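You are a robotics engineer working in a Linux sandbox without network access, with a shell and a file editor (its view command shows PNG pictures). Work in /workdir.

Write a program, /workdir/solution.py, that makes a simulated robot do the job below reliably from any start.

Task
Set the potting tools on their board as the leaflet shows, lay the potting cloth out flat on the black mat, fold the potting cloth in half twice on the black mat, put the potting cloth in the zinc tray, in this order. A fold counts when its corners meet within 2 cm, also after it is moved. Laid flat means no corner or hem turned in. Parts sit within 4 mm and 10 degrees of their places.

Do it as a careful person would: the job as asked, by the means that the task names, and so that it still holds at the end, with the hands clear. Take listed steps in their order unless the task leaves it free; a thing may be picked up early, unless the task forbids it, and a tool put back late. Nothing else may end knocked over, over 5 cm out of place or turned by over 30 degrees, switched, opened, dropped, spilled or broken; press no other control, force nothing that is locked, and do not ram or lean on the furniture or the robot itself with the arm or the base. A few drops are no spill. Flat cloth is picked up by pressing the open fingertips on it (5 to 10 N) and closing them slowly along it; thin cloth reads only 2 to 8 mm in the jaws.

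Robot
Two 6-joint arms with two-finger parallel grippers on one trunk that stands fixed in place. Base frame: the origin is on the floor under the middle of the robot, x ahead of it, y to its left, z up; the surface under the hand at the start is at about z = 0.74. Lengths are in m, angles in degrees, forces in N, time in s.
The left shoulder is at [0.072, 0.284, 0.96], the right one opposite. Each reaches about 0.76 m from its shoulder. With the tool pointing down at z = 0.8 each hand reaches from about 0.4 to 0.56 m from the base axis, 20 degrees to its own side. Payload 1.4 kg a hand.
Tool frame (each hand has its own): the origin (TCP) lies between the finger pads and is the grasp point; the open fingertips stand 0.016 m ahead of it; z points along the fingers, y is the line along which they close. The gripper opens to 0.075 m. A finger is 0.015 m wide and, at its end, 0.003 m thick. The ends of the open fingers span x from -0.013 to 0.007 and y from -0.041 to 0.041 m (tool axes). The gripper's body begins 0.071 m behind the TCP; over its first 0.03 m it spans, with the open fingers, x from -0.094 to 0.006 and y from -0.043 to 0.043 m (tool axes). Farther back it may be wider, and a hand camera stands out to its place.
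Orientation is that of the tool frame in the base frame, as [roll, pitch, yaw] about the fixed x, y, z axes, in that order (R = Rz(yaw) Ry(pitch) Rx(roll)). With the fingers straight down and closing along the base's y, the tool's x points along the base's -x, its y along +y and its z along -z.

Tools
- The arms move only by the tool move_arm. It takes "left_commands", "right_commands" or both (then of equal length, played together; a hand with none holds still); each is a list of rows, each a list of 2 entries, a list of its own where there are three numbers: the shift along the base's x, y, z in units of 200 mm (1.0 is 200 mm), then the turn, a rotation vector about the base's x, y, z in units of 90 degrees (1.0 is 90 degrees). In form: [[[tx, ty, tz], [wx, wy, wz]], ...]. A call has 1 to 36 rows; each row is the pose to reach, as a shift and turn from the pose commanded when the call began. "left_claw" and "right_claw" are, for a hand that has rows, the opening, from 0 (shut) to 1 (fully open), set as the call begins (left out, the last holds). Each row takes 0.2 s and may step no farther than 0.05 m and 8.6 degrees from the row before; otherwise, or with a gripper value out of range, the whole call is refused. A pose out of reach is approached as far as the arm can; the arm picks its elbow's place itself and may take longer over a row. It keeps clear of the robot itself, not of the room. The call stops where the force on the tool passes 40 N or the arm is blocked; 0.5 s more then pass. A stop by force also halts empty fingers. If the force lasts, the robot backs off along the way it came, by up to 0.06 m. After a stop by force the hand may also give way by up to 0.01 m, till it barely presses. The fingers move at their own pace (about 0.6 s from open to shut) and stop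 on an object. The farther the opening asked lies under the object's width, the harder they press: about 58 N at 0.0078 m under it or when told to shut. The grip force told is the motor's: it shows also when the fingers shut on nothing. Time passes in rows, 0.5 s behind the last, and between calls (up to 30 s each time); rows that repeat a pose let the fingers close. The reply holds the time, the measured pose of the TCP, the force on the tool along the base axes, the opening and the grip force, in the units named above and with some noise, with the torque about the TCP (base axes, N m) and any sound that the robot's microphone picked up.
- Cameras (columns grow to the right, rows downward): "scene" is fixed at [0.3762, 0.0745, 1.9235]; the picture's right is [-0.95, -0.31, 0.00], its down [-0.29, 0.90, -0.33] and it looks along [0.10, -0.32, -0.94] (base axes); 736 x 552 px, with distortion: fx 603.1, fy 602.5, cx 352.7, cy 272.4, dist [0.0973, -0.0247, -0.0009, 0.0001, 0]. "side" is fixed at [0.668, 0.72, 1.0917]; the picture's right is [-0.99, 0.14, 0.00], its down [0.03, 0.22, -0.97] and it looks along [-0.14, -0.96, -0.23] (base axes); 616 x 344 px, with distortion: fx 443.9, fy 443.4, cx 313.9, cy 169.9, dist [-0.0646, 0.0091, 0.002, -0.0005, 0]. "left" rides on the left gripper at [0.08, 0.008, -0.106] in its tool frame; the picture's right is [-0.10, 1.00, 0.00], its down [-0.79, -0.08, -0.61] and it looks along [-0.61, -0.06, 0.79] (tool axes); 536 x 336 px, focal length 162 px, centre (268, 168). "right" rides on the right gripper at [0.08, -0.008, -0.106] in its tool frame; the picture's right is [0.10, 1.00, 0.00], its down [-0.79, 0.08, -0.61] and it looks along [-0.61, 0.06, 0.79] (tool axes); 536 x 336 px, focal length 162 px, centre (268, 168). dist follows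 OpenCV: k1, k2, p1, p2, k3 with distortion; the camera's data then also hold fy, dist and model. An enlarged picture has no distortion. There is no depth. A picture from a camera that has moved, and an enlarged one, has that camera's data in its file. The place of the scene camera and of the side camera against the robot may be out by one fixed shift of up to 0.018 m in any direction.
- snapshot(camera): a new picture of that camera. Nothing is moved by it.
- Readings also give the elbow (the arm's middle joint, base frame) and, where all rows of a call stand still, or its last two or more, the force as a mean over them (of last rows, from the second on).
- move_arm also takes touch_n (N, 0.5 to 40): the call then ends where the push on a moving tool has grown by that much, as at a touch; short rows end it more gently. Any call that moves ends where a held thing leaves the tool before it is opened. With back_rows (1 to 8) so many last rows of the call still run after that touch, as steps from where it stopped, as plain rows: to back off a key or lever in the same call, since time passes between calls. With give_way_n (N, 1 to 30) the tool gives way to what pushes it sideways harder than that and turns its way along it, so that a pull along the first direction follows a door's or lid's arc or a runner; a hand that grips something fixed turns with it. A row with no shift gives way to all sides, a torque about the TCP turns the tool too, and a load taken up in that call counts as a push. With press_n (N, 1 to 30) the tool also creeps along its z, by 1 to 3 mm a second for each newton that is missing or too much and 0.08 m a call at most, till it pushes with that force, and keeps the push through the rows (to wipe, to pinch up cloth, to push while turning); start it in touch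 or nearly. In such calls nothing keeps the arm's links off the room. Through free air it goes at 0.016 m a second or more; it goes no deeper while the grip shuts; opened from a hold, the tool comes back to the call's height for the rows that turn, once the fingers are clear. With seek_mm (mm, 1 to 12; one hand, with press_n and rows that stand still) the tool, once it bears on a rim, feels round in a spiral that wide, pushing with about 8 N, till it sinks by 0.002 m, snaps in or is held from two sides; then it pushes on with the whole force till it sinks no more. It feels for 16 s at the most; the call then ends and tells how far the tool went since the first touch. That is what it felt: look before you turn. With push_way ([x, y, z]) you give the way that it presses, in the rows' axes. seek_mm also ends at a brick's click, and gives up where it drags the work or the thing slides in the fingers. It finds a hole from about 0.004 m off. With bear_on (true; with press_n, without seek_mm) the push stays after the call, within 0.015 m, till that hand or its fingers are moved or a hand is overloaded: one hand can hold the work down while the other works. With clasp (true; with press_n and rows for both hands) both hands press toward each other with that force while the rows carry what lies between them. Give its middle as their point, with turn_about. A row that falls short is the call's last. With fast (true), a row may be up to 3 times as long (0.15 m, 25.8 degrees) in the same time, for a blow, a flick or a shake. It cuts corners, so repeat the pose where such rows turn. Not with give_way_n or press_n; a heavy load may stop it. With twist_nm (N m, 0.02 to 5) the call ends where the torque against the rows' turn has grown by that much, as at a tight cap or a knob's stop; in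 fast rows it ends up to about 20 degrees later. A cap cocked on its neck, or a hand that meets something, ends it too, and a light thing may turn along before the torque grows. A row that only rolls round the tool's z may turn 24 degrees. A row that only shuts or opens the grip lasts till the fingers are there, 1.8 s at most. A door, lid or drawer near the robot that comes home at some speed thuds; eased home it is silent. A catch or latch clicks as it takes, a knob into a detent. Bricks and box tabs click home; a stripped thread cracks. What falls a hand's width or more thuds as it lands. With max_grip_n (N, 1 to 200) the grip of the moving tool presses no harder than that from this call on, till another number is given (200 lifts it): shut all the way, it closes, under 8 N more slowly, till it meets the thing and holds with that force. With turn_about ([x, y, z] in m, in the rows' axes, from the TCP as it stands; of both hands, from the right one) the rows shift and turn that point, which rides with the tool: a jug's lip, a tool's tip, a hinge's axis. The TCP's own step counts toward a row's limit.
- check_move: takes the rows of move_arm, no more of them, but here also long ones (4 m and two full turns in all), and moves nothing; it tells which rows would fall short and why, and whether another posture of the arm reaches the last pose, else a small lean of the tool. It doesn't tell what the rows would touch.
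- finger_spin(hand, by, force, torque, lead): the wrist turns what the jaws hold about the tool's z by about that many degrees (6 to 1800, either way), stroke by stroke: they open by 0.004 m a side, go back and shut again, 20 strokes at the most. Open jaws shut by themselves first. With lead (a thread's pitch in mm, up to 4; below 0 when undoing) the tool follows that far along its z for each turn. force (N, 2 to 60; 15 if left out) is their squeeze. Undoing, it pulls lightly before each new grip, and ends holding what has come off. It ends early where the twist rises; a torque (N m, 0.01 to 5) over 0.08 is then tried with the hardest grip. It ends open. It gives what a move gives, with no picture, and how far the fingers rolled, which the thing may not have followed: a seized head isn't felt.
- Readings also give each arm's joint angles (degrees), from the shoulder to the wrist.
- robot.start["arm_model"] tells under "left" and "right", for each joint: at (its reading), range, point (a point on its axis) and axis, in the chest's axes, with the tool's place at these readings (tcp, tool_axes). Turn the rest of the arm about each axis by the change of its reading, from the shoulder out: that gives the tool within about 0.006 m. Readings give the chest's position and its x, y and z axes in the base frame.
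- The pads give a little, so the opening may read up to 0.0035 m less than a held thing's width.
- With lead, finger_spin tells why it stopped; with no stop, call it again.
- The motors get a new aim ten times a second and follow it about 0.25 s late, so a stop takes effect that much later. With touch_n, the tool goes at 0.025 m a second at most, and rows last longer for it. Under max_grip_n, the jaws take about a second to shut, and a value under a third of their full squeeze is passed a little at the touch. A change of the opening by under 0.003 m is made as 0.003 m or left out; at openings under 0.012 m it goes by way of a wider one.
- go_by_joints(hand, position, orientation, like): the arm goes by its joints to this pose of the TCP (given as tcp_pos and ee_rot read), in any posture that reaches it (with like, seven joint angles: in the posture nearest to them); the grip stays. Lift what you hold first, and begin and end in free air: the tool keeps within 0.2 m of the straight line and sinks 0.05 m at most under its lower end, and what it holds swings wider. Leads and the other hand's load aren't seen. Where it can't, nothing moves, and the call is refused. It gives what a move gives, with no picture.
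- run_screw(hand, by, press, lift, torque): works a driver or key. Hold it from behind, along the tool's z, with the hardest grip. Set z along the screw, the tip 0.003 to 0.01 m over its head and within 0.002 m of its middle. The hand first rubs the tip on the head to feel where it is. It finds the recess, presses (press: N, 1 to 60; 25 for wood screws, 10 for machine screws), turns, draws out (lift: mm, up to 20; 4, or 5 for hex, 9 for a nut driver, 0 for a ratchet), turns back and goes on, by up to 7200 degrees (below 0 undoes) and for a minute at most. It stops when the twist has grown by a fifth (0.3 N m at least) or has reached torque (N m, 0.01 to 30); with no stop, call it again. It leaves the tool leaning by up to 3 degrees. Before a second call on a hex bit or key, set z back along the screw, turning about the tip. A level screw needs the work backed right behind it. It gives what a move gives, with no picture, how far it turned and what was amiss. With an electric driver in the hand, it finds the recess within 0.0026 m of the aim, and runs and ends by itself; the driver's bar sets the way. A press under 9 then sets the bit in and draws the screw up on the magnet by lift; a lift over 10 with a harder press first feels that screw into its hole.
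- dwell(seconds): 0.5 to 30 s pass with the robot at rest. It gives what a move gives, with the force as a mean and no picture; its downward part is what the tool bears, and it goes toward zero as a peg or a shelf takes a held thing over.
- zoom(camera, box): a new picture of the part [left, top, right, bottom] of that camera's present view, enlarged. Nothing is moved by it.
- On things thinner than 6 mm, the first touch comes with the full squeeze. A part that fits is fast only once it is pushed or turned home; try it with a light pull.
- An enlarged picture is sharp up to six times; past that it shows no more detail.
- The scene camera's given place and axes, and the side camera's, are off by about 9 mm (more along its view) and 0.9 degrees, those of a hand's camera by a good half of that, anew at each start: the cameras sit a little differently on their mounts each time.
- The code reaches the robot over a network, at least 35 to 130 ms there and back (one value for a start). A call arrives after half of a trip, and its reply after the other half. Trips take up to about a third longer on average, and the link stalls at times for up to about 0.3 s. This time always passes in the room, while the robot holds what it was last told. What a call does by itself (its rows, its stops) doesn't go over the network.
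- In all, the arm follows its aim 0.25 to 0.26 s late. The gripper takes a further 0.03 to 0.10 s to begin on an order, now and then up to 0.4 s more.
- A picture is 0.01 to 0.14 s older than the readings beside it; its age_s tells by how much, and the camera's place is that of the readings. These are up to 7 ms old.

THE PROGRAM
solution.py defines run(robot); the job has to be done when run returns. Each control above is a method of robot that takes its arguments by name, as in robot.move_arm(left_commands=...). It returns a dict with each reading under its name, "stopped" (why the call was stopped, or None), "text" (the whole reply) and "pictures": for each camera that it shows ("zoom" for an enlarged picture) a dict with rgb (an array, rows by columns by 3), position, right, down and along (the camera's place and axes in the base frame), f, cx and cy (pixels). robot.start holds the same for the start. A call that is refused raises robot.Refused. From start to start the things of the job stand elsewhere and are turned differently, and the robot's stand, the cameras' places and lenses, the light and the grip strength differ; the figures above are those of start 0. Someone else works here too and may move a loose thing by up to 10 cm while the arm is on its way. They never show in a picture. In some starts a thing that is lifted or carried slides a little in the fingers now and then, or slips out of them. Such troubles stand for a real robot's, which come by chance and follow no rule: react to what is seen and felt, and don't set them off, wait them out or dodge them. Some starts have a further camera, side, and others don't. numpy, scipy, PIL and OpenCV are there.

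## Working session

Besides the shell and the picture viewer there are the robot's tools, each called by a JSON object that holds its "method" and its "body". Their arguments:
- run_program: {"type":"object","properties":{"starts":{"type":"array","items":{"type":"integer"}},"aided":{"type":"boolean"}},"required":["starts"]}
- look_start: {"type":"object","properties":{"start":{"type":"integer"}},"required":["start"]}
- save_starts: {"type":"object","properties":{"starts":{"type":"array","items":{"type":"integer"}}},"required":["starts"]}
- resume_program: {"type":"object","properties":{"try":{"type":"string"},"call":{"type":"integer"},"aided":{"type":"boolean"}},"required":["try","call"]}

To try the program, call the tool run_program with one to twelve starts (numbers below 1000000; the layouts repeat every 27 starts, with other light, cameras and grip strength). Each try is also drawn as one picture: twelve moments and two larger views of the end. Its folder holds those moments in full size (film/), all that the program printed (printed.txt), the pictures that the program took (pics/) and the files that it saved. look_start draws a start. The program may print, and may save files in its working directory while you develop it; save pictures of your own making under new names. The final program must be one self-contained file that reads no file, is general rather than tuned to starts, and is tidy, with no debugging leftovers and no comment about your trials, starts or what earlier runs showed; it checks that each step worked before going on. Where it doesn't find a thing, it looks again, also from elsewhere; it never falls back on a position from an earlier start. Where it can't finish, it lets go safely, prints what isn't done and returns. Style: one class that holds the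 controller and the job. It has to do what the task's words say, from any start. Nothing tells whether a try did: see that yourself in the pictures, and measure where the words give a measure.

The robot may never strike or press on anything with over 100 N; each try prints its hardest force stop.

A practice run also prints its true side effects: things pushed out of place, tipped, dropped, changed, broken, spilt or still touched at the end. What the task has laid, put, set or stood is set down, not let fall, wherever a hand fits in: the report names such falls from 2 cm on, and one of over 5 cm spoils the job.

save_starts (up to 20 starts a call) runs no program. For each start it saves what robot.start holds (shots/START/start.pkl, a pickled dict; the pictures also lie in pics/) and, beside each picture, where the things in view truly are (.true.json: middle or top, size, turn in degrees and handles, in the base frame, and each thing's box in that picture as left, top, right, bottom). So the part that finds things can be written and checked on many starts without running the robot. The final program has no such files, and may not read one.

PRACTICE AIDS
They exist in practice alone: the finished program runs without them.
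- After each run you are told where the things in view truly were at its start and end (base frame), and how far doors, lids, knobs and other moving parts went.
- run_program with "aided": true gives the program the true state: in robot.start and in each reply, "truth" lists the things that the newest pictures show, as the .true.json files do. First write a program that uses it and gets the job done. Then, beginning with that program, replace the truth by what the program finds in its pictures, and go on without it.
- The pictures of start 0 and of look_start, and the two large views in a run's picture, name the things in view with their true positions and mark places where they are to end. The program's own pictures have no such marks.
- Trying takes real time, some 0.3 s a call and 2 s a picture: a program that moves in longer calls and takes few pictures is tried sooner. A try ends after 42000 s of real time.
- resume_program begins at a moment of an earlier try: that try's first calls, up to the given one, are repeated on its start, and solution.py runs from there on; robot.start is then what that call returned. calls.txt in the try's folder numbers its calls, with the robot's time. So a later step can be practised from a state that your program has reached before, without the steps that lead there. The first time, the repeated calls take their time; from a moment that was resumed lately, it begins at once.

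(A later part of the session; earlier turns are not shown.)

```bash
cd /workdir && for s in 121 33 129; do echo "== $s"; grep "^FOLD" runs/090_start$s/dev.txt | cut -c1-200;  awk '/CHECKPOINT strip/{p=1} /pair score/{p=0} p' runs/090_start$s/dev.txt | grep -v "board share\|stroke\|   shift\|^real\|CHECKP\|^FOLD" | cut -c1-260 | head -24; done; grep -h "short\]" runs/090_start127/dev.txt | cut -c1-700; sed -n 1094,1099p runs/090_start127/calls.txt | cut -c1-300
```

```text
== 121
FOLD 033_fold1 share 0.508 {'03': [21, -20, -2], '12': [3, -8, -10]} top 0.756 t 1708 n 1052
FOLD 040_fold2 share 0.260 LAYERS s [4, 15, 0, 6] out [-5, -24, 0, -7] z [9, 4, 3, 1] MAX 28 ADJ 28 top 0.758 t 1846 n 1134
   [short] 1099 oached as far as the arm can: row 24 (row 24: the arm would meet the other arm; short by 0.014 m and 1.0 degrees) right joints allow a turn about the tool's z of: [0.0, -20.0] chest position: [0.0, 0.
   [short] 1100 left hand would fall short: row 4 (row 4: the arm would meet the other arm; short by 0.037 m and 5.0 degrees; another posture of the arm reac
   [short] 1101 left hand would fall short: row 13, 14, 15 (row 13: the arm would meet the other arm; short by 0.043 m and 7.0 degrees; another posture of th
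   fold: grip 127 mid [0.367 0.011] way -142 [0.4 0.3 8.2] tilt [31, 31, 11] [54, 54, 37] open ['left'] {'03': [-5, -29, -4], '12': [-4, -9, -10]}
   pinch right lean 24 0.003 [[1, 0, 4], [2, -1, 2], [-1, 0, 2]]
   ridge left 0.0042
   [short] 1120 proached as far as the arm can: row 4 (row 4: the arm would meet the other arm; short by 0.005 m and 3.0 degrees) right_tcp_pos: [0.4731, -0.0546, 0.7876] right_ee_rot: [179.3, -24.6, 126.8] right_ft_
   [short] 1122 proached as far as the arm can: row 1 (row 1: the arm would meet the other arm; short by 0.006 m and 3.0 degrees) right_tcp_pos: [0.4731, -0.0546, 0.7876] right_ee_rot: [179.3, -24.6, 126.8] right_ft_
   ridge left 0.0049
   hems moved [ 16.  15. -24. -22.] [0.0049, 0.003]
   laid LAYERS s [3, 12, 0, 5] out [-5, -25, 0, -6] z [9, 4, 2, 1] MAX 28 ADJ 28
PACKET 041_packet share 0.265 [190, 192, 193, 198] swing 15 slip 12 LAYERS s [4, 15, 0, 6] out [-5, -24, 0, -7] z [9, 4, 3, 1] MAX 28 ADJ 28
STOWED False LAYERS s [4, 15, 0, 6] out [-5, -24, 0, -7] z [9, 4, 3, 1] MAX 28 ADJ 28
== 33
FOLD 031_fold1 share 0.498 {'01': [-2, 0, 1], '23': [11, -7, 0]} top 0.762 t 1757 n 1064
FOLD 040_fold2 share 0.268 LAYERS s [-33, -38, 0, 12] out [-61, -78, 0, 6] z [1, 1, 6, 1] MAX 98 ADJ 87 top 0.784 t 1952 n 1177
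   fold: grip 87 mid [0.357 0.234] way 177 [0.5 1.7 7.5] tilt [46, 39, 19] [46, 39, 19] open ['left'] {'01': [-1, 4, 1], '23': [1, -11, 0]}
   pinch right lean 40 0.0045 [[1, 5, 9], [4, 6, 5], [3, 13, 6]]
   ridge left 0.0039
   ridge left 0.0053
   hems moved [  1.   1. -38. -53.] [0.0053, 0.0045]
   laid LAYERS s [-32, -37, 0, 12] out [-60, -78, 0, 7] z [1, 1, 6, 1] MAX 99 ADJ 87
PACKET 041_packet share 0.271 [192, 158, 250, 232] swing 108 slip 53 LAYERS s [-33, -38, 0, 12] out [-61, -78, 0, 6] z [1, 1, 6, 1] MAX 98 ADJ 87
PACKET 042_packet share 0.279 [184, 164, 257, 238] swing 49 slip 60 LAYERS s [-64, -84, 0, 12] out [4, 1, 0, -8] z [1, 1, 7, 1] MAX 96 ADJ 84
PACKET 043_packet share 0.278 [189, 166, 254, 231] swing 23 slip 57 LAYERS s [-50, -76, 0, 6] out [28, 36, 0, -11] z [1, 1, 6, 1] MAX 95 ADJ 84
PACKET 044_packet share 0.280 [189, 166, 257, 234] swing 2 slip 60 LAYERS s [-37, -59, 0, 2] out [43, 60, 0, -13] z [1, 1, 6, 1] MAX 96 ADJ 84
STOWED False LAYERS s [-37, -59, 0, 2] out [43, 60, 0, -13] z [1, 1, 6, 1] MAX 96 ADJ 84
== 129
FOLD 032_fold1 share 0.513 {'01': [22, 17, 0], '23': [1, 0, 16]} top 0.763 t 1826 n 1147
FOLD 041_fold2 share 0.252 LAYERS s [-12, -19, 0, -7] out [14, 19, 0, 19] z [27, 1, 4, 1] MAX 29 ADJ 28 top 0.769 t 2004 n 1246
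   fold: grip 101 mid [0.361 0.103] way -168 [ 0.5  0.4 10.4] tilt [46, 30, 10] [46, 43, 30] open ['left'] {'01': [21, -19, -3], '23': [2, -4, 16]}
   pinch right lean 20 0.0042 [[1, 1, 5], [1, 0, 2], [3, 2, 3]]
   ridge left 0.0043
   ridge left 0.0053
   hems moved [ 17.  15. -22. -20.] [0.0053, 0.0042]
   laid LAYERS s [-11, -18, 0, -7] out [14, 20, 0, 19] z [27, 1, 4, 1] MAX 29 ADJ 28
   tray moved [-2.5  0. ]
PACKET 042_packet share 0.257 [188, 188, 193, 192] swing 57 slip 2 LAYERS s [-12, -19, 0, -7] out [14, 19, 0, 19] z [27, 1, 4, 1] MAX 29 ADJ 28
   tray moved [0. 0.]
PACKET 043_packet share 0.255 [189, 187, 191, 191] swing 4 slip 2 LAYERS s [3, 3, 0, 11] out [18, 27, 0, 18] z [26, 1, 4, 1] MAX 29 ADJ 27
   tow 2.860584744570796 ('right', 0.017499999999999998) size [0.189 0.187 0.191 0.191]
   tow grip 0.0037 [0.7 0.8 2. ]
     LAYERS s [3, 3, 0, 11] out [18, 27, 0, 18] z [26, 1, 4, 1] MAX 29 ADJ 27
   [stop] 1283 stopped in row 2 (right hand): the held thing left the tool; the comma
   tow grip 0.0 [2.4 8.8 1.4]
     LAYERS s [5, 5, 0, 12] out [16, 27, 0, 18] z [26, 1, 4, 1] MAX 28 ADJ 28
   tray moved [-2.5  0. ]
PACKET 045_packet share 0.260 [188, 190, 191, 196] swing 3 slip 3 LAYERS s [5, 5, 0, 12] out [16, 27, 0, 18] z [26, 1, 4, 1] MAX 28 ADJ 28
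   tow 2.8978236309767142 ('right', 0.017499999999999998) size [0.188 0.19  0.191 0.196]
   tow grip 0.0032 [-1.4 -2.  -1.1]
     LAYERS s [5, 4, 0, 12] out [16, 26, 0, 18] z [26, 1, 4, 1] MAX 28 ADJ 27
   tow grip 0.0045 [ -7.4 -13.9  -6.5]
     LAYERS s [4, 4, 0, 12] out [15, 26, 0, 18] z [26, 2, 4, 1] MAX 27 ADJ 27
   laid LAYERS s [6, 7, 0, 15] out [14, 25, 0, 20] z [29, 7, 7, 6] MAX 27 ADJ 26
   [short] 1097 oached as far as the arm can: row 27 (row 27: the arm would meet the other arm; short by 0.005 m and 0.0 degrees) left joints allow a turn about the tool's z of: [90.0, 0.0] right joints allow a turn 
   [short] 1152 r as the arm can: row 1 (row 1: the arm can't take that pose from this posture; short by 0.0 m and 4.0 degrees) left joints allow a turn about the tool's z of: [20.0, -220.0] right joints allow a turn
1094 1800.2 s move_arm
1095 1802.5 s move_arm
1096 1802.5 s snapshot
1097 1808.8 s move_arm
1098 1808.9 s snapshot
1099 1811.2 s move_arm
```

```bash
cd /workdir && sed -n 32,140p src/g_arms.py; sed -n 1,40p src/e_cloth_vision.py
```

```text
    def angles_for(self, hand, T):
        """Motor angles that put the tool at these true poses, backlash aside, and their slack."""
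        q, slack = solve_arm(hand, pose(p=-self.errors[hand][16:19]) @ T)
        q = q - joint_errors(self.errors[hand], q, 0.0)
        return q, np.minimum(slack + 0.07 * (slack > 0), np.minimum(q - JOINT_LOW, JOINT_HIGH - q).min(-1))

    def aims_along(self, hand, path):
        """Motor aims that lead each joint along a path through its friction band and backlash."""
        anchor, sense = self.motor_angles(hand), self.sense[hand].copy()
        play = self.errors[hand][6:12]
        lag = self.aim[hand] - anchor
        anchor = anchor + play * sense
        aims, senses = [], []
        for q in path:
            moving = np.abs(q - anchor) > 0.0015
            way = np.sign(q - anchor)
            band = np.where(way > 0, *self.band[hand]) * friction_load(q)
            stuck = np.clip(lag * way, band, 1.6 * band) if len(path) == 1 else band
            lag, sense, anchor = np.where(moving, way * stuck, lag), np.where(moving, way, sense), np.where(moving, q, anchor)
            aims.append(np.clip(anchor - play * sense + lag, JOINT_LOW, JOINT_HIGH))
            senses.append(sense)
        return aims, senses

    def regain_aim(self, hand):
        """Aims the motors where they stand: a stop or a pressing move leaves their aim unknown."""
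        self.aim[hand], self.aim_lost[hand] = self.motor_angles(hand), False
        try:
            self.reading = self.robot.go_by_joints(hand=hand, position=self.reading[hand + "_tcp_pos"], like=self.reading[hand + "_joint angles"],
                                                   orientation=self.reading[hand + "_ee_rot"])
        except self.robot.Refused:
            self.aim_lost[hand] = True

    def next_rows(self, goals, stretch):
        """Takes as many motor aims off the list as make one call; gives the rows and the last aims."""
        last = {h: self.aim[h] for h in goals[0]}
        origins = {h: tool_pose(h, q) for h, q in last.items()}
        rows, before = {h: [] for h in last}, {h: np.zeros((2, 3)) for h in last}
        for _ in range(36):
            for parts in itertools.count(1):
                aims = {h: q + (goals[0][h] - q) / parts for h, q in last.items()}
                row = {h: pose_change(origins[h], tool_pose(h, q)) for h, q in aims.items()}
                if all((np.linalg.norm(row[h] - before[h], axis=1) <= stretch * ROW_LIMITS).all() for h in last):
                    break
            last, before = aims, row
            for h in last:
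                rows[h].append((row[h] / ROW_UNITS[:, None]).tolist())
            if parts == 1:
                goals.pop(0)
            if not goals or max(norm(r[1]) for r in row.values()) > 2.4:
                break
        return rows, last

    def play(self, paths, claws=None, still=1, free=False, **options):
        """Runs joint paths of one or both hands together; returns why it was stopped, or None."""
        for h in paths:
            if self.aim_lost[h] and "press_n" not in options:
                self.regain_aim(h)
        plans = {h: self.aims_along(h, p) for h, p in paths.items()}
        goals = [{h: plans[h][0][min(i, len(p) - 1)] for h, p in paths.items()} for i in range(max(map(len, paths.values())) + still)]
        start, stopped, short = {h: self.motor_angles(h) for h in paths}, None, False
        while goals and not stopped:
            rows, aims = self.next_rows(goals, 3 if options.get("fast") else 1)
            call = {h + "_commands": r for h, r in rows.items()}
            call.update({h + "_claw": float(np.clip(gap / FULL_GAP, 0, 1)) for h, gap in (claws or {}).items()})
            self.reading, claws = self.robot.move_arm(**call, **options), None
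            self.aim.update(aims)
            short = short or "short by" in self.reading["text"]
            behind = max(np.abs(self.motor_angles(h) - aims[h]).max() for h in paths) > 0.09 or shortfall(self.reading) > 0.03
            stopped = self.reading["stopped"] or ("blocked" if short and behind else None)
        for h in paths:
            q, sense = self.motor_angles(h), plans[h][1][-1]
            self.aim_lost[h] = bool(stopped or short or "press_n" in options or self.aim_lost[h])
            moved = np.abs(q - start[h]) > 0.003
            self.sense[h] = np.where(moved, np.sign(q - start[h]) if stopped else sense, self.sense[h])
            if free and still and not self.aim_lost[h]:
                self.learn_friction(h, [start[h], *paths[h]], sense)
        return stopped

    def learn_friction(self, hand, path, sense):
        """Follows how far each joint trails its aim, up and down, after it has moved slowly through free air."""
        q = self.motor_angles(hand)
        slow = ((q - path[0]) * sense > 0.006) & (np.abs(path[-1] - path[-2]) < 0.06)
        seen = np.clip((self.aim[hand] - q) * sense / friction_load(q), 0.2 * FRICTION_BAND, 2.2 * FRICTION_BAND)
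        self.band[hand] += 0.25 * np.array([slow & (sense > 0), slow & (sense < 0)]) * (seen - self.band[hand])

    def line(self, hand, goal, step=0.04, start=None):
        """Joint path of a straight move, one entry for each 0.2 s."""
        start = self.where(hand) if start is None else start
        count = math.ceil(max(norm(goal[:3, 3] - start[:3, 3]) / step, norm(turn_of(inverse(start) @ goal)) / 0.13, 1e-9))
        return list(self.angles_for(hand, np.array([blend(start, goal, (i + 1) / count) for i in range(count)]))[0])

    def swing(self, hand, goal, start=None):
        """Joint path with all joints turning evenly to these motor angles."""
        start = self.motor_angles(hand) if start is None else start
        poses = [tool_pose(hand, start + (goal - start) * s) for s in np.linspace(0, 1, 9)]
        steps = [inverse(A) @ B for A, B in zip(poses, poses[1:])]
        count = math.ceil(8 * max(max(norm(S[:3, 3]) / 0.045, norm(turn_of(S)) / 0.136) for S in steps) + 1e-9)
        return [start + (goal - start) * (i + 1) / count for i in range(count)]

    def settle(self, hand, goal, within=0.0012, tries=4):
        """Nudges the tool until it rests at a pose, its height less strictly; gives how far off it stays."""
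        for _ in range(tries):
            shift, twist = pose_change(self.where(hand), goal)
            if (norm(shift * [1, 1, 0.4]) < within and norm(twist) < 0.02) or self.play({hand: [self.angles_for(hand, goal)[0]]}):
                break
        return norm(pose_change(self.where(hand), goal)[0])

    # ------------------------------------------------------------ looking



# ---------------------------------------------------------------- seeing the cloth

CLOTH_SIDE = 0.376
STRIPE_PERIOD, STRIPE_WIDTH = 0.0463, 0.003
STRIPE_INSETS = np.arange(-0.006, 0.0101, 0.002)
PLAN_STEP, SPOT_STEP = 0.001, 0.006
PINCH_GAP, FOLD_GAP, STROKE_GAP, HEM_INSET = 0.045, 0.05, 0.02, 0.014
OPEN_INSET, RIDGE_INSET, RIDGE_GAP = 0.022, 0.082, 0.036
FLAT_FLAW = 0.007
# What a pinch is worth at so much from a corner. It leaves a lasting crease, which curls a corner that is too near.
CORNER_WORTH = ((0.03, 0.044, 0.052, 0.072, 0.085, 0.11), (-2.0, 0.0, 0.9, 1.0, 0.3, 0.0))
HALF_SIDE, RIDGE, EASY_REACH = CLOTH_SIDE / 2, 0.024, 0.52
TOW_HEIGHT, TOW_GAP, PINCH_FORCE, WIDE_GAP = 0.035, 0.03, 7, 0.06
LEAFLET_FOOT, TABLE_END = (0.252, 0.11), 0.645
# What the jaws read at the least on a ridge of one layer of cloth and of two; more than the last is a crumpled wad.
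ONE_LAYER, TWO_LAYERS, WAD = 0.001, 0.00285, 0.009
# How the fingertips land outspread cloth: how far from their last place and how high they are, how far each hand pulls outward, and
# how far the fingers are tilted ahead. Only when the cloth is taut does the hem in front of the hands come to lie forward.
LANDING = ((-0.09, 0.12, 0.02, 0.45), (-0.01, 0.07, 0.02, 0.45), (0.014, 0.05, 0.02, 0.45), (0.012, 0.03, 0.02, 0.45),
           (0.0, 0.005, 0.02, 0.45), (0.0, 0.005, 0.0, 0.45))
# How the fingertips lay down cloth that hangs from a crease: how far from their last place and how high they are, how far the fingers
# are tilted toward the trailing cloth, and how the crease slants. Four layers fan out as they hang; a long, slanted drag gathers them.
FIRST_FOLD = ((0.24, 0.202, 0, 0), (0.22, 0.182, 0, 0), (0.14, 0.152, 0, 0), (0.105, 0.131, 0, 0), (0.065, 0.096, 0, 0),
              (0.02, 0.037, 0.8, 0), (0.0, 0.0095, 0.8, 0))
SECOND_FOLD = ((0.325, 0.208, 0.95, 0.24), (0.32, 0.188, 0.95, 0.24), (0.12, 0.141, 0.95, 0.24), (0.07, 0.094, 0.95, 0.17),
               (0.02, 0.035, 0.73, 0), (0.0, 0.01, 0.73, 0))


def across(v):
    """The level vector a quarter turn to the left."""
    v = np.asarray(v, float)
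    return np.stack([-v[..., 1], v[..., 0]], -1)


def map_value(ground, layer, points):
    i = np.clip(np.round((np.asarray(points)[..., :2] - ground.origin) / 0.01).astype(int), 0, len(layer) - 1)
    return layer[i[..., 0], i[..., 1]]
```

```bash
cd /workdir && for s in 129 121 131 124; do echo "== $s"; awk '/^FOLD/{print; exit} {print}' runs/090_start$s/dev.txt | grep -v "board share\|stroke\|   shift\|^real\|CHECKP\|tray moved" | tail -13 | cut -c1-250; done; grep -n "def dev_rises" -A12 exp/*.py | cut -c1-260;  grep -n "def dev_smooth" -A12 exp/clib.py | cut -c1-260
```

```text
== 129
SMOOTH 021_smooth share 1.001 flaw 13 astray 25 [1, 1, 4, 13] [0, 0, 2, 1] [4, 5, 0, 7] [5, 6] open 1.00 tshort [21, 8, 5, 18] z [2, 16, 1, 19] t 1699
SMOOTH 022_smooth share 0.994 flaw 15 astray 26 [1, 1, 5, 15] [0, 0, 1, 2] [12, 6, -3, 4] [9, 5] open 0.98 tshort [17, 16, 6, 17] z [1, 20, 1, 19] t 1722
   iron left 3 0.0
SMOOTH 023_smooth share 0.998 flaw 11 astray 25 [1, 1, 5, 0] [0, 0, 1, 0] [11, 7, 0, 2] [8, 6] open 0.98 tshort [7, 15, 6, 8] z [1, 20, 1, 17] t 1739
SMOOTH 024_smooth share 0.998 flaw 8 astray 24 [2, 1, 4, 0] [0, 2, 2, 0] [1, 5, 4, 6] [0, 12] open 0.99 tshort [12, 6, 6, 12] z [2, 19, 1, 17] t 1760
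SMOOTH 025_smooth share 1.010 flaw 6 astray 29 [1, 1, 4, 0] [0, 1, 2, 0] [6, 4, 0, -2] [3, 2] open 1.00 tshort [4, 13, 5, 6] z [1, 20, 1, 16] t 1775
   rises [ 2. 22.  3. 15.] [1, 20, 1, 16] [0.28 0.65 0.63 0.25]
   fold: grip 93 mid [0.459 0.173] way 3 [0.2 2.4 9.7] tilt [7, 7, 8] [0, -7, -5] open {} {}
   pinch left lean 16 0.0025 [[0, 0, 5], [-1, 0, 3], [-1, 0, 4]]
   pinch right lean 8 0.0025 [[1, 0, 3], [0, 0, 2], [-2, 0, 3]]
   hems moved [ 22. -21. -24.  23.] [0.0025, 0.0025]
   laid {'01': [21, 18, 0], '23': [2, 0, 16]}
FOLD 032_fold1 share 0.513 {'01': [22, 17, 0], '23': [1, 0, 16]} top 0.763 t 1826 n 1147
== 121
   lay way -0 cost 0.00 7.3 drag 0.07 len 0.32 [array([0.619, 0.166]), array([ 0.617, -0.175])]
SMOOTH 023_smooth share 0.876 flaw 50 astray 83 [4, 2, 19, 0] [5, 0, 6, 2] [50, 6, 49, 5] [39, 38] open 0.88 tshort [64, 9, 75, 37] z [1, 9, 1, 19] t 1590
SMOOTH 024_smooth share 0.988 flaw 18 astray 30 [5, 1, 18, 1] [7, 0, 2, 2] [7, 6, 8, 5] [8, 10] open 0.98 tshort [26, 8, 13, 29] z [1, 9, 1, 19] t 1613
SMOOTH 025_smooth share 1.002 flaw 18 astray 24 [5, 1, 18, 1] [4, 0, 3, 1] [2, 0, 8, 2] [1, 6] open 0.98 tshort [26, 6, 8, 23] z [1, 10, 1, 19] t 1635
   iron left 2 0.2
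SMOOTH 026_smooth share 1.003 flaw 6 astray 24 [5, 1, 4, 2] [4, 0, 2, 2] [1, 0, 6, 2] [1, 5] open 0.98 tshort [17, 6, 8, 17] z [1, 10, 1, 23] t 1660
   rises [ 4. -3. 13. -4.] [10, 1, 23, 1] [0.22 0.59 0.6  0.22]
   fold: grip 89 mid [ 0.451 -0.003] way 0 [0.  0.1 7.6] tilt [7, 7, 8] [7, 7, 8] open {} {}
   pinch left lean 0 0.0027 [[0, 2, 4], [0, 2, 3], [1, 2, 3]]
   pinch right lean 0 0.0027 [[-1, 0, 3], [-1, 1, 1], [0, 0, 2]]
   hems moved [ 20.  22. -20. -21.] [0.0027, 0.0027]
   laid {'03': [21, -21, -2], '12': [3, -8, -11]}
FOLD 033_fold1 share 0.508 {'03': [21, -20, -2], '12': [3, -8, -10]} top 0.756 t 1708 n 1052
== 131
SMOOTH 010_smooth share 0.882 flaw 81 astray 103 [20, 0, 2, 3] [2, 0, 4, 2] [30, 6, 81, -6] [48, 29] open 0.88 tshort [16, 84, 5, 40] z [1, 1, -1, 16] t 1284
SMOOTH 011_smooth share 0.992 flaw 18 astray 20 [18, 2, 4, 3] [4, 1, 3, 2] [7, 9, 3, -4] [4, 7] open 0.99 tshort [16, 6, 13, 20] z [1, 1, 1, 17] t 1306
SMOOTH 012_smooth share 1.001 flaw 19 astray 27 [19, 3, 4, 3] [5, 0, 2, 1] [12, -2, 0, -2] [-3, 7] open 1.00 tshort [19, 5, 2, 24] z [1, 1, 1, 16] t 1329
   iron left 0 0.0
SMOOTH 013_smooth share 1.003 flaw 13 astray 27 [0, 2, 3, 3] [3, 0, 2, 0] [13, -2, 0, 3] [3, 7] open 1.00 tshort [10, 5, 2, 16] z [1, 1, 1, 14] t 1353
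SMOOTH 014_smooth share 1.008 flaw 5 astray 7 [0, 2, 3, 3] [2, 0, 3, 0] [5, 2, 4, -3] [1, 5] open 1.00 tshort [5, 7, 5, 8] z [1, 1, 1, 14] t 1375
   rises [13. -4.  1. -5.] [14, 1, 1, 1] [0.24 0.61 0.61 0.24]
   fold: grip 90 mid [0.429 0.091] way -179 [0.  0.  7.2] tilt [29, 22, 23] [29, 22, 23] open {} {}
   pinch left lean 0 0.0025 [[-1, 1, 2], [-2, 0, 0], [0, 2, 0]]
   pinch right lean 0 0.0025 [[-2, 0, 2], [-3, 1, 0], [-3, 0, 0]]
   hems moved [-19.  22.  21. -21.] [0.0025, 0.0025]
   laid {'01': [-1, -2, 2], '23': [-17, 17, -4]}
FOLD 021_fold1 share 0.510 {'01': [-1, -2, 2], '23': [-17, 17, -4]} top 0.751 t 1424 n 912
== 124
   pinch right lean 0 0.0027 [[0, 0, 2], [-1, 1, 0], [-1, 1, 0]]
   stretch 0.328 -> 0.388 0.354 0.0027 0.0027
   flip 0.09 1
   lay way 0 cost 0.01 6.9 drag 0.035 len 0.32 [array([0.574, 0.102]), array([ 0.576, -0.232])]
SMOOTH 036_smooth share 0.891 flaw 47 astray 79 [2, 2, 1, 4] [2, 3, 0, 3] [47, 7, 39, -2] [29, 34] open 0.89 tshort [45, 8, 45, 0] z [7, 1, 1, 1] t 1976
SMOOTH 037_smooth share 1.007 flaw 4 astray 18 [2, 2, 3, 4] [3, 2, 3, 3] [1, 3, 0, -3] [-1, 1] open 1.00 tshort [6, 8, 2, -2] z [7, 1, 1, 1] t 1998
   rises [-1. -4. -0. -1.] [1, 1, 7, 1] [0.23 0.61 0.6  0.23]
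   fold: grip 90 mid [ 0.412 -0.06 ] way -179 [0.  0.2 7.2] tilt [29, 22, 23] [29, 22, 23] open {} {}
   pinch left lean 0 0.0027 [[0, 1, 2], [-1, 1, 0], [-1, 2, 0]]
   pinch right lean 0 0.0027 [[0, -1, 1], [-1, -1, 0], [-1, -1, 0]]
   hems moved [ 20.  23. -19. -21.] [0.0027, 0.0027]
   laid {'03': [-3, 0, -3], '12': [0, -2, -2]}
FOLD 044_fold1 share 0.510 {'03': [-3, 0, -3], '12': [0, -2, -2]} top 0.75 t 2044 n 1218
exp/plib.py:95:def dev_rises(j,c,r):
exp/plib.py-96-    C=true_corners(j) if tcloth(j) else None
exp/plib.py-97-    log('   rises',np.round(r*1e3),C is not None and [round(C[np.linalg.norm(C[:,:2]+offset(j)-p,axis=1).argmin(),2]*1e3-742) for p in c],np.round(c[:,0],2))
exp/plib.py-98-def dev_scoop(j,h):
exp/plib.py-99-    c=j.zoom_on(h,j.tip(h)+np.array([[x,y,z] for x in(-.05,.05) for y in(-.05,.05) for z in(-.01,.02)]));Image.fromarray(c.rgb).save('scoop_%d.png'%j.robot.n);log('    ',pairs(j))
exp/plib.py-100-
exp/plib.py-101-def dev_redo(j): return False
```

```bash
cd /workdir && cat > t159.py <<'EOF'
import glob,re,numpy as np
for f in sorted(glob.glob('runs/0[789]*/dev.txt')):
    L=open(f).read().split('\n')
    for i,l in enumerate(L):
        if l.startswith('   rises'):
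            a=re.findall(r'\[([^\]]*)\]',l)
            if len(a)<3: continue
            r=np.array(a[0].split(),float);z=np.array(a[1].split(','),float);x=np.array(a[2].split(),float)
            fo=next((m for m in L[i:i+8] if 'fold: grip' in m),None);F=next((m for m in L[i:i+25] if m.startswith('FOLD')),None)
            if not fo or not F: continue
            way=float(re.search(r'way (-?\d+)',fo)[1]);lower=(x-x.mean())*np.cos(np.radians(way))
            if z.max()>=8:
                F2=next((m for m in L[i:i+120] if m.startswith('FOLD') and 'fold2' in m),'')
                print(f[5:-8],' '.join('%s z%d(r%d)'%('LOW' if lower[k]>0 else 'UP ',z[k],r[k]) for k in range(4) if z[k]>=8),re.search(r'\{.*\}',F)[0],F2[F2.find('MAX'):][:14])
            else: print(f[5:-8],'-',re.search(r'\{.*\}',F)[0])
EOF
python t159.py
```

```text
083_start17 LOW z24(r20) {'03': [-6, 4, 0], '12': [-5, 0, 1]} MAX 10 ADJ 8 t
085_start63 - {'03': [1, -2, 2], '12': [1, 0, 1]}
085_start66 - {'03': [-3, 1, -2], '12': [2, -2, -1]}
085_start79 - {'03': [-1, 1, 2], '12': [3, 0, 2]}
086_start68 LOW z11(r3) {'01': [-2, -9, 5], '23': [1, 2, -6]} MAX 13 ADJ 12 
087_start100 - {'03': [-5, -3, -2], '12': [2, -3, -2]}
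087_start58 LOW z11(r16) UP  z12(r5) {'03': [1, -4, 13], '12': [5, -1, 1]} 
087_start98 LOW z14(r6) {'01': [4, -1, 2], '23': [-24, -20, 0]} MAX 16 ADJ 13 
088_start110 LOW z8(r12) {'03': [-1, 0, -3], '12': [-2, -6, -1]} MAX 11 ADJ 11 
088_start111 - {'01': [1, -2, 0], '23': [-17, 9, 4]}
088_start112 - {'01': [1, 2, 2], '23': [-19, -2, 2]}
088_start113 - {'01': [0, -6, -1], '23': [2, 5, 1]}
088_start115 LOW z15(r8) {'03': [-4, 0, -2], '12': [0, -2, -2]} MAX 12 ADJ 9 t
088_start117 - {'03': [-4, 6, 3], '12': [2, 3, 2]}
088_start118 - {'01': [1, -4, -2], '23': [2, 6, 1]}
088_start119 - {'03': [-3, -2, -2], '12': [-2, -1, -1]}
088_start120 - {'01': [-3, 0, -1], '23': [-3, 0, 2]}
088_start122 - {'03': [1, 3, 2], '12': [0, 0, 5]}
089_start139 - {'03': [0, -3, 2], '12': [7, -2, 2]}
089_start143 UP  z12(r11) LOW z14(r15) {'01': [-5, 3, 11], '23': [1, 0, -2]} MAX 21 ADJ 21 
089_start150 - {'03': [-1, 1, -1], '12': [0, -4, -2]}
089_start150 UP  z10(r6) {'01': [1, 1, -1], '23': [1, -7, 10]} MAX 17 ADJ 13 
089_start152 LOW z15(r5) {'03': [1, 0, 1], '12': [17, -21, 3]} 
089_start155 - {'01': [0, -3, 2], '23': [0, 0, -7]}
089_start157 LOW z12(r4) {'03': [-5, -3, -2], '12': [-1, -5, -2]} MAX 12 ADJ 9 t
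089_start160 - {'01': [0, 0, 2], '23': [-2, -2, -4]}
089_start160 UP  z11(r8) {'03': [-3, -8, 8], '12': [2, -2, 6]} MAX 16 ADJ 16 
089_start162 - {'01': [1, 4, 3], '23': [9, 0, -2]}
090_start121 UP  z10(r4) LOW z23(r13) {'03': [21, -20, -2], '12': [3, -8, -10]} MAX 28 ADJ 28 
090_start124 - {'03': [-3, 0, -3], '12': [0, -2, -2]}
090_start126 - {'01': [-1, -4, 2], '23': [1, 1, -1]}
090_start127 LOW z15(r12) UP  z14(r8) {'01': [0, 3, -1], '23': [0, -8, 14]} 
090_start129 LOW z20(r22) UP  z16(r15) {'01': [22, 17, 0], '23': [1, 0, 16]} MAX 29 ADJ 28 
090_start131 LOW z14(r13) {'01': [-1, -2, 2], '23': [-17, 17, -4]} 
090_start131 - {'01': [-1, 2, -1], '23': [1, 6, 1]}
090_start132 - {'01': [-1, -5, 1], '23': [-2, 2, -1]}
090_start134 - {'03': [3, 1, 1], '12': [3, 7, 3]}
090_start136 - {'01': [-2, -4, 3], '23': [2, 1, -3]}
090_start142 LOW z13(r4) {'03': [3, -2, 5], '12': [0, -4, 2]} MAX 33 ADJ 33 
090_start33 - {'01': [-2, 0, 1], '23': [11, -7, 0]}
```

```bash
cd /workdir && for s in 131 142 127 129 124; do echo "== $s"; grep "^SMOOTH\|^ROUND\|lay way\|OVERT\|iron\|stroke" runs/090_start$s/dev.txt | awk '/OVERT/{exit} {a[n++]=$0} /lay way/{n=0;a[n++]=$0} END{for(i=0;i<n;i++)print a[i]}' | sed 's/\[\[.*//; s/_smooth share//; s/array//g' | cut -c1-170; done
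```

```text
== 131
   lay way -179 cost 0.08 10.8 drag 0.07 len 0.38 [([0.236, 0.148]), ([ 0.238, -0.062])]
SMOOTH 002 0.808 flaw 63 astray 119 [1, 15, 4, 0] [5, 14, 5, 0] [15, 22, 53, 63] [45, 65] open 0.84 tshort [54, 37, 101, 29] z [1, -8, 3, 1] t 1027
   stroke left [  5. 114.   0.] 0 
SMOOTH 003 0.932 flaw 27 astray 67 [0, 20, 2, 0] [6, 3, 12, 0] [14, -7, 27, 16] [22, 13] open 0.96 tshort [22, 13, 51, 32] z [1, -1, -1, 1] t 1054
   stroke left [75.  3.  0.] 0 
SMOOTH 004 0.959 flaw 41 astray 31 [2, 23, 4, 3] [4, 1, 2, 2] [6, -11, 4, 41] [20, 10] open 0.95 tshort [19, 8, 65, 29] z [1, 4, 1, 1] t 1077
   stroke left [-33.  41.   0.] 0 
SMOOTH 005 0.989 flaw 21 astray 48 [4, 21, 3, 3] [6, 3, 2, 2] [2, -8, 0, 19] [15, -5] open 0.98 tshort [23, 3, 42, 25] z [1, 4, 1, 1] t 1094
   iron right 1 0.3
SMOOTH 006 0.987 flaw 21 astray 49 [5, 21, 4, 3] [5, 4, 2, 2] [-1, -5, 0, 20] [15, -5] open 0.97 tshort [27, 3, 42, 23] z [1, 4, 1, 1] t 1123
   iron right 1 0.3
SMOOTH 007 0.987 flaw 21 astray 49 [5, 21, 4, 3] [5, 4, 2, 1] [-1, -4, 0, 20] [15, -5] open 0.97 tshort [27, 3, 42, 23] z [1, 4, 1, 1] t 1150
ROUND 008_round share 0.99 {'left': '1.0', 'right': '1.0'} open 0.97 tshort [27, 3, 42, 23] z [1, 4, 1, 1] t 1150 n 750
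== 142
   lay way -9 cost 0.05 6.8 drag 0.07 len 0.32 [([0.687, 0.284]), ([ 0.633, -0.044])]
SMOOTH 002 0.863 flaw 59 astray 106 [2, 37, 2, 3] [10, 6, 0, 0] [46, 4, 59, 1] [39, 36] open 0.85 tshort [97, 68, 75, 5] z [1, 1, 1, 1] t 1400
   stroke left [-79.   9.   0.] 0 
SMOOTH 003 0.952 flaw 42 astray 35 [2, 42, 2, 3] [17, 15, 3, 0] [8, 5, 29, -2] [17, 11] open 0.94 tshort [46, 67, 43, 2] z [1, 1, 1, 1] t 1431
   stroke left [46. -2.  0.] 0 
SMOOTH 004 0.940 flaw 54 astray 81 [3, 54, 4, 3] [26, 22, 2, 0] [6, -3, 32, 5] [19, 9] open 0.93 tshort [49, 75, 56, 9] z [-1, 1, 1, 1] t 1454
   stroke left [-79.  12.   0.] 0 
SMOOTH 005 0.970 flaw 36 astray 29 [3, 36, 1, 3] [15, 9, 2, 0] [-6, 5, 29, -2] [18, 1] open 0.97 tshort [45, 45, 26, 1] z [1, 1, 1, 1] t 1476
   stroke left [47.  1.  0.] 0 
SMOOTH 006 0.964 flaw 26 astray 34 [2, 26, 3, 3] [6, 5, 3, 0] [-1, 0, 26, 6] [16, 6] open 0.96 tshort [46, 28, 26, 10] z [1, 1, 1, 1] t 1498
   stroke left [-65.  31.   0.] 0 
SMOOTH 007 0.985 flaw 24 astray 54 [2, 24, 0, 3] [2, 5, 0, 1] [-5, 3, 19, 0] [15, -3] open 0.98 tshort [39, 31, 24, 2] z [1, 1, 1, -1] t 1517
   iron left 1 2.9
SMOOTH 008 0.984 flaw 27 astray 55 [2, 27, 0, 3] [3, 6, 0, 1] [-8, 4, 19, 0] [15, -4] open 0.98 tshort [39, 33, 24, 2] z [1, 1, 1, -1] t 1545
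   iron left 1 53.5
   stroke left [ -1. -66.   0.] 0 
SMOOTH 009 0.998 flaw 22 astray 77 [3, 22, 3, 0] [2, 1, 3, 1] [-4, 2, 15, -4] [4, 2] open 0.99 tshort [15, 28, 20, 0] z [5, 1, 1, -1] t 1570
   iron right 1 2.4
SMOOTH 010 1.002 flaw 20 astray 75 [2, 20, 3, 0] [2, 1, 2, 0] [-5, 1, 14, -5] [6, -2] open 1.00 tshort [15, 26, 17, -1] z [5, 1, 1, -1] t 1600
ROUND 011_round share 1.00 {'left': '1.0', 'right': '1.0'} open 1.00 tshort [15, 26, 17, -1] z [5, 1, 1, -1] t 1600 n 1021
== 127
   lay way -179 cost 0.00 10.9 drag 0.07 len 0.33 [([0.298, 0.213]), ([ 0.302, -0.111])]
SMOOTH 005 0.834 flaw 76 astray 120 [0, 2, 17, 0] [4, 1, 4, 0] [76, 8, 46, 2] [53, 37] open 0.84 tshort [26, 90, 17, 60] z [11, 1, -2, 1] t 1221
   stroke right [128.  -9.   0.] 0 
SMOOTH 006 0.969 flaw 23 astray 26 [23, 2, 17, 2] [4, 2, 6, 4] [7, 6, 14, 7] [13, 11] open 0.96 tshort [23, 43, 30, 40] z [11, 1, 1, 1] t 1254
   stroke left [-36.   2.   0.] 0 
SMOOTH 007 0.975 flaw 20 astray 14 [20, 2, 19, 2] [4, 2, 2, 4] [16, 7, 1, 3] [15, 4] open 0.97 tshort [27, 51, 25, 24] z [11, 1, 1, 1] t 1274
   stroke right [ 14. -13.   0.] 0 
SMOOTH 008 0.982 flaw 20 astray 9 [20, 2, 17, 2] [3, 2, 2, 3] [4, 3, 5, 6] [16, -4] open 0.97 tshort [22, 37, 27, 26] z [5, 1, 1, 1] t 1297
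   stroke left [-11.  11.   0.] 0 
SMOOTH 009 0.983 flaw 21 astray 13 [21, 2, 17, 3] [3, 2, 2, 4] [8, 6, 2, -1] [16, -5] open 0.97 tshort [27, 43, 19, 22] z [6, 1, 1, 1] t 1315
   stroke right [  9. -14.   0.] 0 
SMOOTH 010 0.980 flaw 20 astray 11 [20, 3, 17, 2] [3, 3, 2, 3] [3, 2, 9, 5] [18, -5] open 0.97 tshort [21, 37, 27, 30] z [6, 1, 1, 1] t 1337
   stroke left [-14.   8.   0.] 0 
SMOOTH 011 0.983 flaw 20 astray 14 [20, 2, 17, 3] [3, 3, 2, 3] [8, 6, 2, 0] [17, -6] open 0.98 tshort [26, 41, 22, 23] z [6, 1, 1, 1] t 1356
ROUND 012_round share 0.98 {'left': '1.0', 'right': '1.0'} open 0.98 tshort [26, 41, 22, 23] z [6, 1, 1, 1] t 1356 n 845
== 129
   lay way 0 cost 0.05 8.6 drag 0.07 len 0.32 [([0.616, 0.336]), ([0.618, 0.008])]
SMOOTH 013 0.866 flaw 52 astray 97 [1, 2, 21, 4] [9, 8, 4, 0] [52, 2, 52, 2] [42, 32] open 0.85 tshort [30, 52, 4, 88] z [9, 1, 6, 3] t 1457
   stroke left [-72.   3.   0.] 0 
SMOOTH 014 0.996 flaw 25 astray 25 [0, 1, 25, 4] [6, 3, 3, 0] [9, 3, 2, -1] [6, 4] open 0.98 tshort [31, 10, 3, 29] z [3, 1, 7, 1] t 1478
   stroke left [-32. -45.   0.] 0 
SMOOTH 015 1.005 flaw 24 astray 39 [1, 2, 24, 3] [5, 3, 3, 0] [2, -1, 3, -2] [-2, 3] open 1.00 tshort [28, 1, 1, 29] z [1, -1, 6, 1] t 1501
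   iron left 2 0.2
SMOOTH 016 1.004 flaw 22 astray 38 [1, 2, 22, 4] [5, 2, 2, 0] [2, -1, 3, -2] [-1, 3] open 1.00 tshort [27, 1, 1, 28] z [1, -1, 6, 1] t 1524
   iron left 2 0.2
SMOOTH 017 1.006 flaw 21 astray 38 [1, 1, 21, 4] [5, 2, 3, 0] [2, 0, 2, -2] [-1, 3] open 1.00 tshort [27, 1, 1, 27] z [1, -1, 6, 1] t 1547
ROUND 018_round share 1.01 {'left': '1.0', 'right': '1.0'} open 1.00 tshort [27, 1, 1, 27] z [1, -1, 6, 1] t 1547 n 980
== 124
   lay way 0 cost 0.01 6.8 drag 0.035 len 0.32 [([0.574, 0.105]), ([ 0.576, -0.236])]
SMOOTH 010 0.858 flaw 72 astray 117 [2, 1, 2, 2] [0, 0, 12, 3] [40, 12, 72, 3] [37, 50] open 0.86 tshort [92, 10, 39, 4] z [-1, -1, 8, 6] t 1206
   stroke right [-94.   8.   0.] 0 
SMOOTH 011 0.944 flaw 27 astray 30 [3, 2, 3, 8] [0, 0, 7, 15] [1, 9, 27, 7] [10, 22] open 0.94 tshort [55, 13, 7, 7] z [1, 1, 9, 7] t 1231
   stroke right [75.  2.  0.] 0 
SMOOTH 012 0.940 flaw 29 astray 106 [1, 2, 0, 1] [0, 4, 2, 3] [12, 13, 29, 7] [9, 34] open 0.94 tshort [64, 11, 12, 5] z [0, -1, 9, 4] t 1258
   stroke left [-46.   5.   0.] 0 
SMOOTH 013 0.946 flaw 43 astray 83 [1, 2, 3, 3] [0, 0, 6, 1] [2, 9, 43, 2] [9, 32] open 0.94 tshort [61, 12, 4, 11] z [1, 1, 7, 10] t 1282
   stroke left [-56.  -1.   0.] 0 
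SMOOTH 014 0.953 flaw 29 astray 67 [2, 2, 4, 1] [0, 0, 10, 11] [4, 0, 29, 2] [6, 19] open 0.95 tshort [48, 9, 7, 4] z [16, 1, 6, 5] t 1306
   stroke left [ 76. -12.   0.] 0 
SMOOTH 015 0.948 flaw 26 astray 95 [2, 3, 0, 1] [0, 1, 2, 4] [8, 4, 26, 14] [8, 29] open 0.95 tshort [53, 5, 9, 14] z [2, -1, 10, 6] t 1332
   stroke right [-46. -67.   0.] 0 
SMOOTH 016 0.972 flaw 29 astray 25 [3, 2, 3, 1] [0, 0, 2, 7] [-2, 6, 29, 0] [1, 24] open 0.99 tshort [45, 9, 1, 3] z [1, 1, 7, 8] t 1356
ROUND 017_round share 0.97 {'left': '1.0', 'right': '1.0'} open 0.99 tshort [45, 9, 1, 3] z [1, 1, 7, 8] t 1356 n 826
```

```bash
cd /workdir && cat > t160.py <<'EOF'
import glob,re,numpy as np
for f in sorted(glob.glob('runs/0[789]*/dev.txt')):
    L=open(f).read().split('\n')
    for i,l in enumerate(L):
        if 'fold: grip' in l and "open ['" in l:
            seg=[]
            for m in L[i+1:i+30]:
                if m.startswith(('ROUND','STRIP','PACKET')) or 'pair score' in m: break
                seg.append(m)
            p=next((m for m in seg if 'pinch' in m),'')
            rid=[m.split()[-1] for m in seg if m.startswith('   ridge')]
            if not p: continue
            F=next((m for m in seg if m.startswith('FOLD')),'');H=next((m for m in seg if 'hems moved' in m),'[]')
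            g=re.search(r'grip (-?\d+) mid (\[.*?\])',l)
            print(f[5:-8].replace('start',''),g[1],g[2].replace(' ',',').replace(',,',','),p.split()[1][0],*p.split()[3:5],p[p.rfind('['):-1].replace(' ',''),*rid,re.search(r'\[.*?\]',H)[0].replace('.','').replace('  ',' '),F[F.find('MAX'):][:6] if F else 'FAIL')
EOF
python t160.py
```

```text
075_17 90 [,0.375,-0.015] r 28 0.004 [-1,2,3] [ 10  7 -10 -26] 8
077_17 90 [,0.375,-0.015] r 28 0.0034 [-1,3,3] [ 15 17 -20 -22] MAX 16
078_57 47 [0.414,0.218] r 40 0.0031 [4,8,5] 0.0048 0.0055 [ 17 17 -18 -18] MAX 14
083_17 96 [,0.375,-0.028] r 28 0.0034 [-2,3,3] 0.004 0.0056 [ 14 14 -21 -18] MAX 10
085_63 48 [0.412,0.109] r 40 0.0031 [5,4,4] 0.005 0.0058 [ 16 16 -17 -19] MAX 16
085_66 48 [0.375,0.123] r 40 0.0032 [3,8,5] 0.0046 0.0053 [ 16 17 -17 -17] MAX 13
085_79 55 [0.389,0.177] r 40 0.0032 [4,7,5] 0.0037 0.0053 [ 18 19 -18 -21] MAX 11
086_68 72 [,0.407,-0.035] r 36 0.003 [1,1,5] 0.0046 0.0051 [ 23 18 -19 -17] MAX 13
087_100 74 [0.398,0.05,] r 36 0.003 [4,3,4] 0.0046 0.0049 [ 18 17 -15 -17] MAX 15
087_98 68 [0.389,0.038] r 40 0.0035 [1,3,4] 0.0042 0.0049 [ 25 24 -14 -16] MAX 16
088_110 46 [0.38,0.166] r 40 0.0034 [6,10,6] 0.0046 0.0049 [ 21 22 -15 -16] MAX 11
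088_111 83 [0.36,0.091] r 36 0.0032 [-1,4,4] 0.0048 0.004 [ 21 20 -18 -20] MAX 17
088_112 73 [0.47,0.053] r 32 0.002 [3,6,3] 0.0024 0.0024 [ 19  6 -2 -18] FAIL
088_112 81 [0.456,0.025] r 40 0.0032 [-4,2,1] 0.0132 0.0136 [ 13 18 -18 -19] FAIL
088_113 48 [0.434,0.051] r 40 0.003 [7,7,3] 0.0048 0.0046 [ 16 21 -13 -17] MAX 10
088_115 59 [0.413,0.125] r 40 0.0038 [4,6,6] 0.0049 0.0059 [ 15 16 -16 -16] MAX 12
088_117 53 [0.426,0.082] r 40 0.0034 [5,7,3] 0.0021 0.0026 [ 13 -3  2 -13] FAIL
088_117 78 [0.384,0.082] r 40 0.003 [3,2,2] 0.004 0.004 [ 26 24 -19 -28] MAX 35
088_118 53 [0.39,0.188] r 40 0.0036 [6,7,6] 0.0053 0.0059 [ 16 19 -14 -17] MAX 11
088_119 52 [0.429,0.102] r 40 0.0035 [2,7,2] 0.0051 0.0061 [ 16 18 -15 -16] MAX 12
088_120 58 [0.403,0.141] r 40 0.0031 [2,4,4] 0.0048 0.0051 [ 14 15 -17 -18] MAX 12
088_122 54 [0.421,0.007] r 40 0.0032 [5,9,5] 0.0042 0.0064 [ 17 17 -14 -15] MAX 14
089_139 61 [0.468,0.095] r 40 0.0 [13,-4,1] [ 0 1 -0 -0] FAIL
089_143 101 [0.383,0.139] r 40 0.0032 [1,2,4] 0.0036 0.0056 [ 29 16 -19 -19] MAX 21
089_150 66 [0.401,0.147] r 40 0.0028 [2,4,2] 0.0048 0.005 [ 20 20 -14 -17] MAX 14
089_150 59 [0.415,0.161] r 40 0.003 [3,5,3] 0.0044 0.005 [ 16 16 -12 -12] MAX 17
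089_152 55 [0.403,0.025] r 40 0.0038 [5,11,8] 0.0123 0.0134 [ 18 17 -31 -32] FAIL
089_155 64 [0.336,0.037] r 40 0.003 [5,7,5] 0.0046 0.0053 [ 17 17 -16 -17] MAX 12
089_157 76 [0.388,0.096] r 40 0.0035 [1,5,5] 0.0042 0.0046 [ 18 18 -10 -13] MAX 12
089_160 78 [0.361,0.149] r 40 0.0032 [4,5,6] 0.0047 0.005 [ 17 17 -17 -18] MAX 9 
089_160 70 [0.361,0.177] r 40 0.0032 [4,7,6] 0.004 0.005 [ 17 17 -17 -18] MAX 16
089_162 86 [,0.351,-0.229] l 40 0.004 [2,-5,6] 0.005 0.0059 [ 17 19 -16 -34] MAX 14
090_121 127 [0.367,0.011] r 24 0.003 [-1,0,2] 0.0042 0.0049 [ 16 15 -24 -22] MAX 28
090_124 47 [0.412,0.024] r 32 0.0034 [9,9,5] 0.0053 0.0055 [ 19 20 -15 -14] MAX 18
090_126 73 [0.35,0.107] r 32 0.0031 [-1,3,1] 0.0048 0.005 [ 20 19 -18 -18] MAX 13
090_127 120 [,0.412,-0.017] r 16 0.0043 [-3,1,1] 0.0031 0.0055 [ 15 17 -20 -21] FAIL
090_129 101 [0.361,0.103] r 20 0.0042 [3,2,3] 0.0043 0.0053 [ 17 15 -22 -20] MAX 29
090_131 64 [0.373,0.147] r 32 0.0034 [6,7,6] 0.0132 0.0126 0.0143 [ 21 22 -16 -29] FAIL
090_131 70 [0.359,0.063] r 32 0.0027 [3,5,6] 0.0021 0.0022 [ 26 16  4 -11] FAIL
090_132 77 [0.359,0.107] r 32 0.0033 [3,6,4] 0.0039 0.0054 [ 17 17 -15 -16] MAX 14
090_134 57 [0.45,0.025] r 32 0.0031 [3,3,3] 0.0048 0.0051 [ 17 21 -13 -17] MAX 17
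090_136 117 [0.349,0.001] r 28 0.0042 [-1,-1,0] 0.0045 0.0059 [ 14 15 -20 -21] MAX 17
090_142 56 [0.411,0.156] r 32 0.0034 [8,3,6] 0.0044 0.0054 [ 18 16 -19 -15] MAX 33
090_33 87 [0.357,0.234] r 40 0.0045 [3,13,6] 0.0039 0.0053 [ 1  1 -38 -53] MAX 98
```

```bash
cd /workdir && grep -A3 -E "hems moved.*(\[0\.01|, 0\.01|0\.009)" runs/*/dev.txt | grep -E "hems moved|laid|FOLD|LAYERS" | cut -c6-190; grep -n "def dev_ridge" -A8 exp/*lib.py | cut -c1-330; ls runs/090_start131 | grep -v "^v_\|^ck_" | head -30 | tr '\n' ' '
```

```text
088_start112/dev.txt:   hems moved [ 13.  18. -18. -19.] [0.0136, 0.0032]
089_start152/dev.txt:   hems moved [ 18.  17. -31. -32.] [0.0134, 0.0038]
090_start131/dev.txt:   hems moved [ 21.  22. -16. -29.] [0.0143, 0.0034]
exp/plib.py:24:def dev_ridge(j,view,place,shifts):
exp/plib.py-25-    ref=keepv(j,view,'ref');C0=np.array(j.flat_truth);g=place.grip
exp/plib.py-26-    for h in HANDS:
exp/plib.py-27-        p=g.middle+SIDE[h]*g.reach*g.u;v=j.look_at_cloth(h,p,.2)
exp/plib.py-28-        if v: keepv(j,v,'lift',hand=h,T=j.where(h),ref=ref,point=p,way=place.way,shift=shifts[h],u=g.u)
exp/plib.py-29-    log('   hems moved',np.round((true_corners(j)-C0)[:,:2]@place.way*1e3))
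exp/plib.py-30-def folded_view(j,tag,near=None):
exp/plib.py-31-    j.park();j.track_furniture(j.picture('scene'));v=j.look_at_cloth('scene',near);w=j.look_at_cloth('scene',v.middle,.24 if v.share>.35 else .16)
exp/plib.py-32-    log('FOLD',keepv(j,w,tag),'share %.3f'%w.share,pairs(j),'top',(tcloth(j) or {}).get('top_z'),'t %.0f n %d'%(j.reading['clock'],j.robot.n));return w
--
exp/plib.py:93:def dev_ridge(j,view,place,shifts):
exp/plib.py-94-    if tcloth(j): j.robot.snapshot(camera='left');log('   hems moved',np.round((true_corners(j)-j.flat_truth)[j.order or slice(4),:2]@place.way*1e3),[j.gap(h) for h in HANDS])
exp/plib.py-95-def dev_rises(j,c,r):
exp/plib.py-96-    C=true_corners(j) if tcloth(j) else None
exp/plib.py-97-    log('   rises',np.round(r*1e3),C is not None and [round(C[np.linalg.norm(C[:,:2]+offset(j)-p,axis=1).argmin(),2]*1e3-742) for p in c],np.round(c[:,0],2))
exp/plib.py-98-def dev_scoop(j,h):
exp/plib.py-99-    c=j.zoom_on(h,j.tip(h)+np.array([[x,y,z] for x in(-.05,.05) for y in(-.05,.05) for z in(-.01,.02)]));Image.fromarray(c.rgb).save('scoop_%d.png'%j.robot.n);log('    ',pairs(j))
exp/plib.py-100-
exp/plib.py-101-def dev_redo(j): return False
calls.txt dev.txt f_000.png f_001.png film film.png pics printed.txt solution.py 
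```

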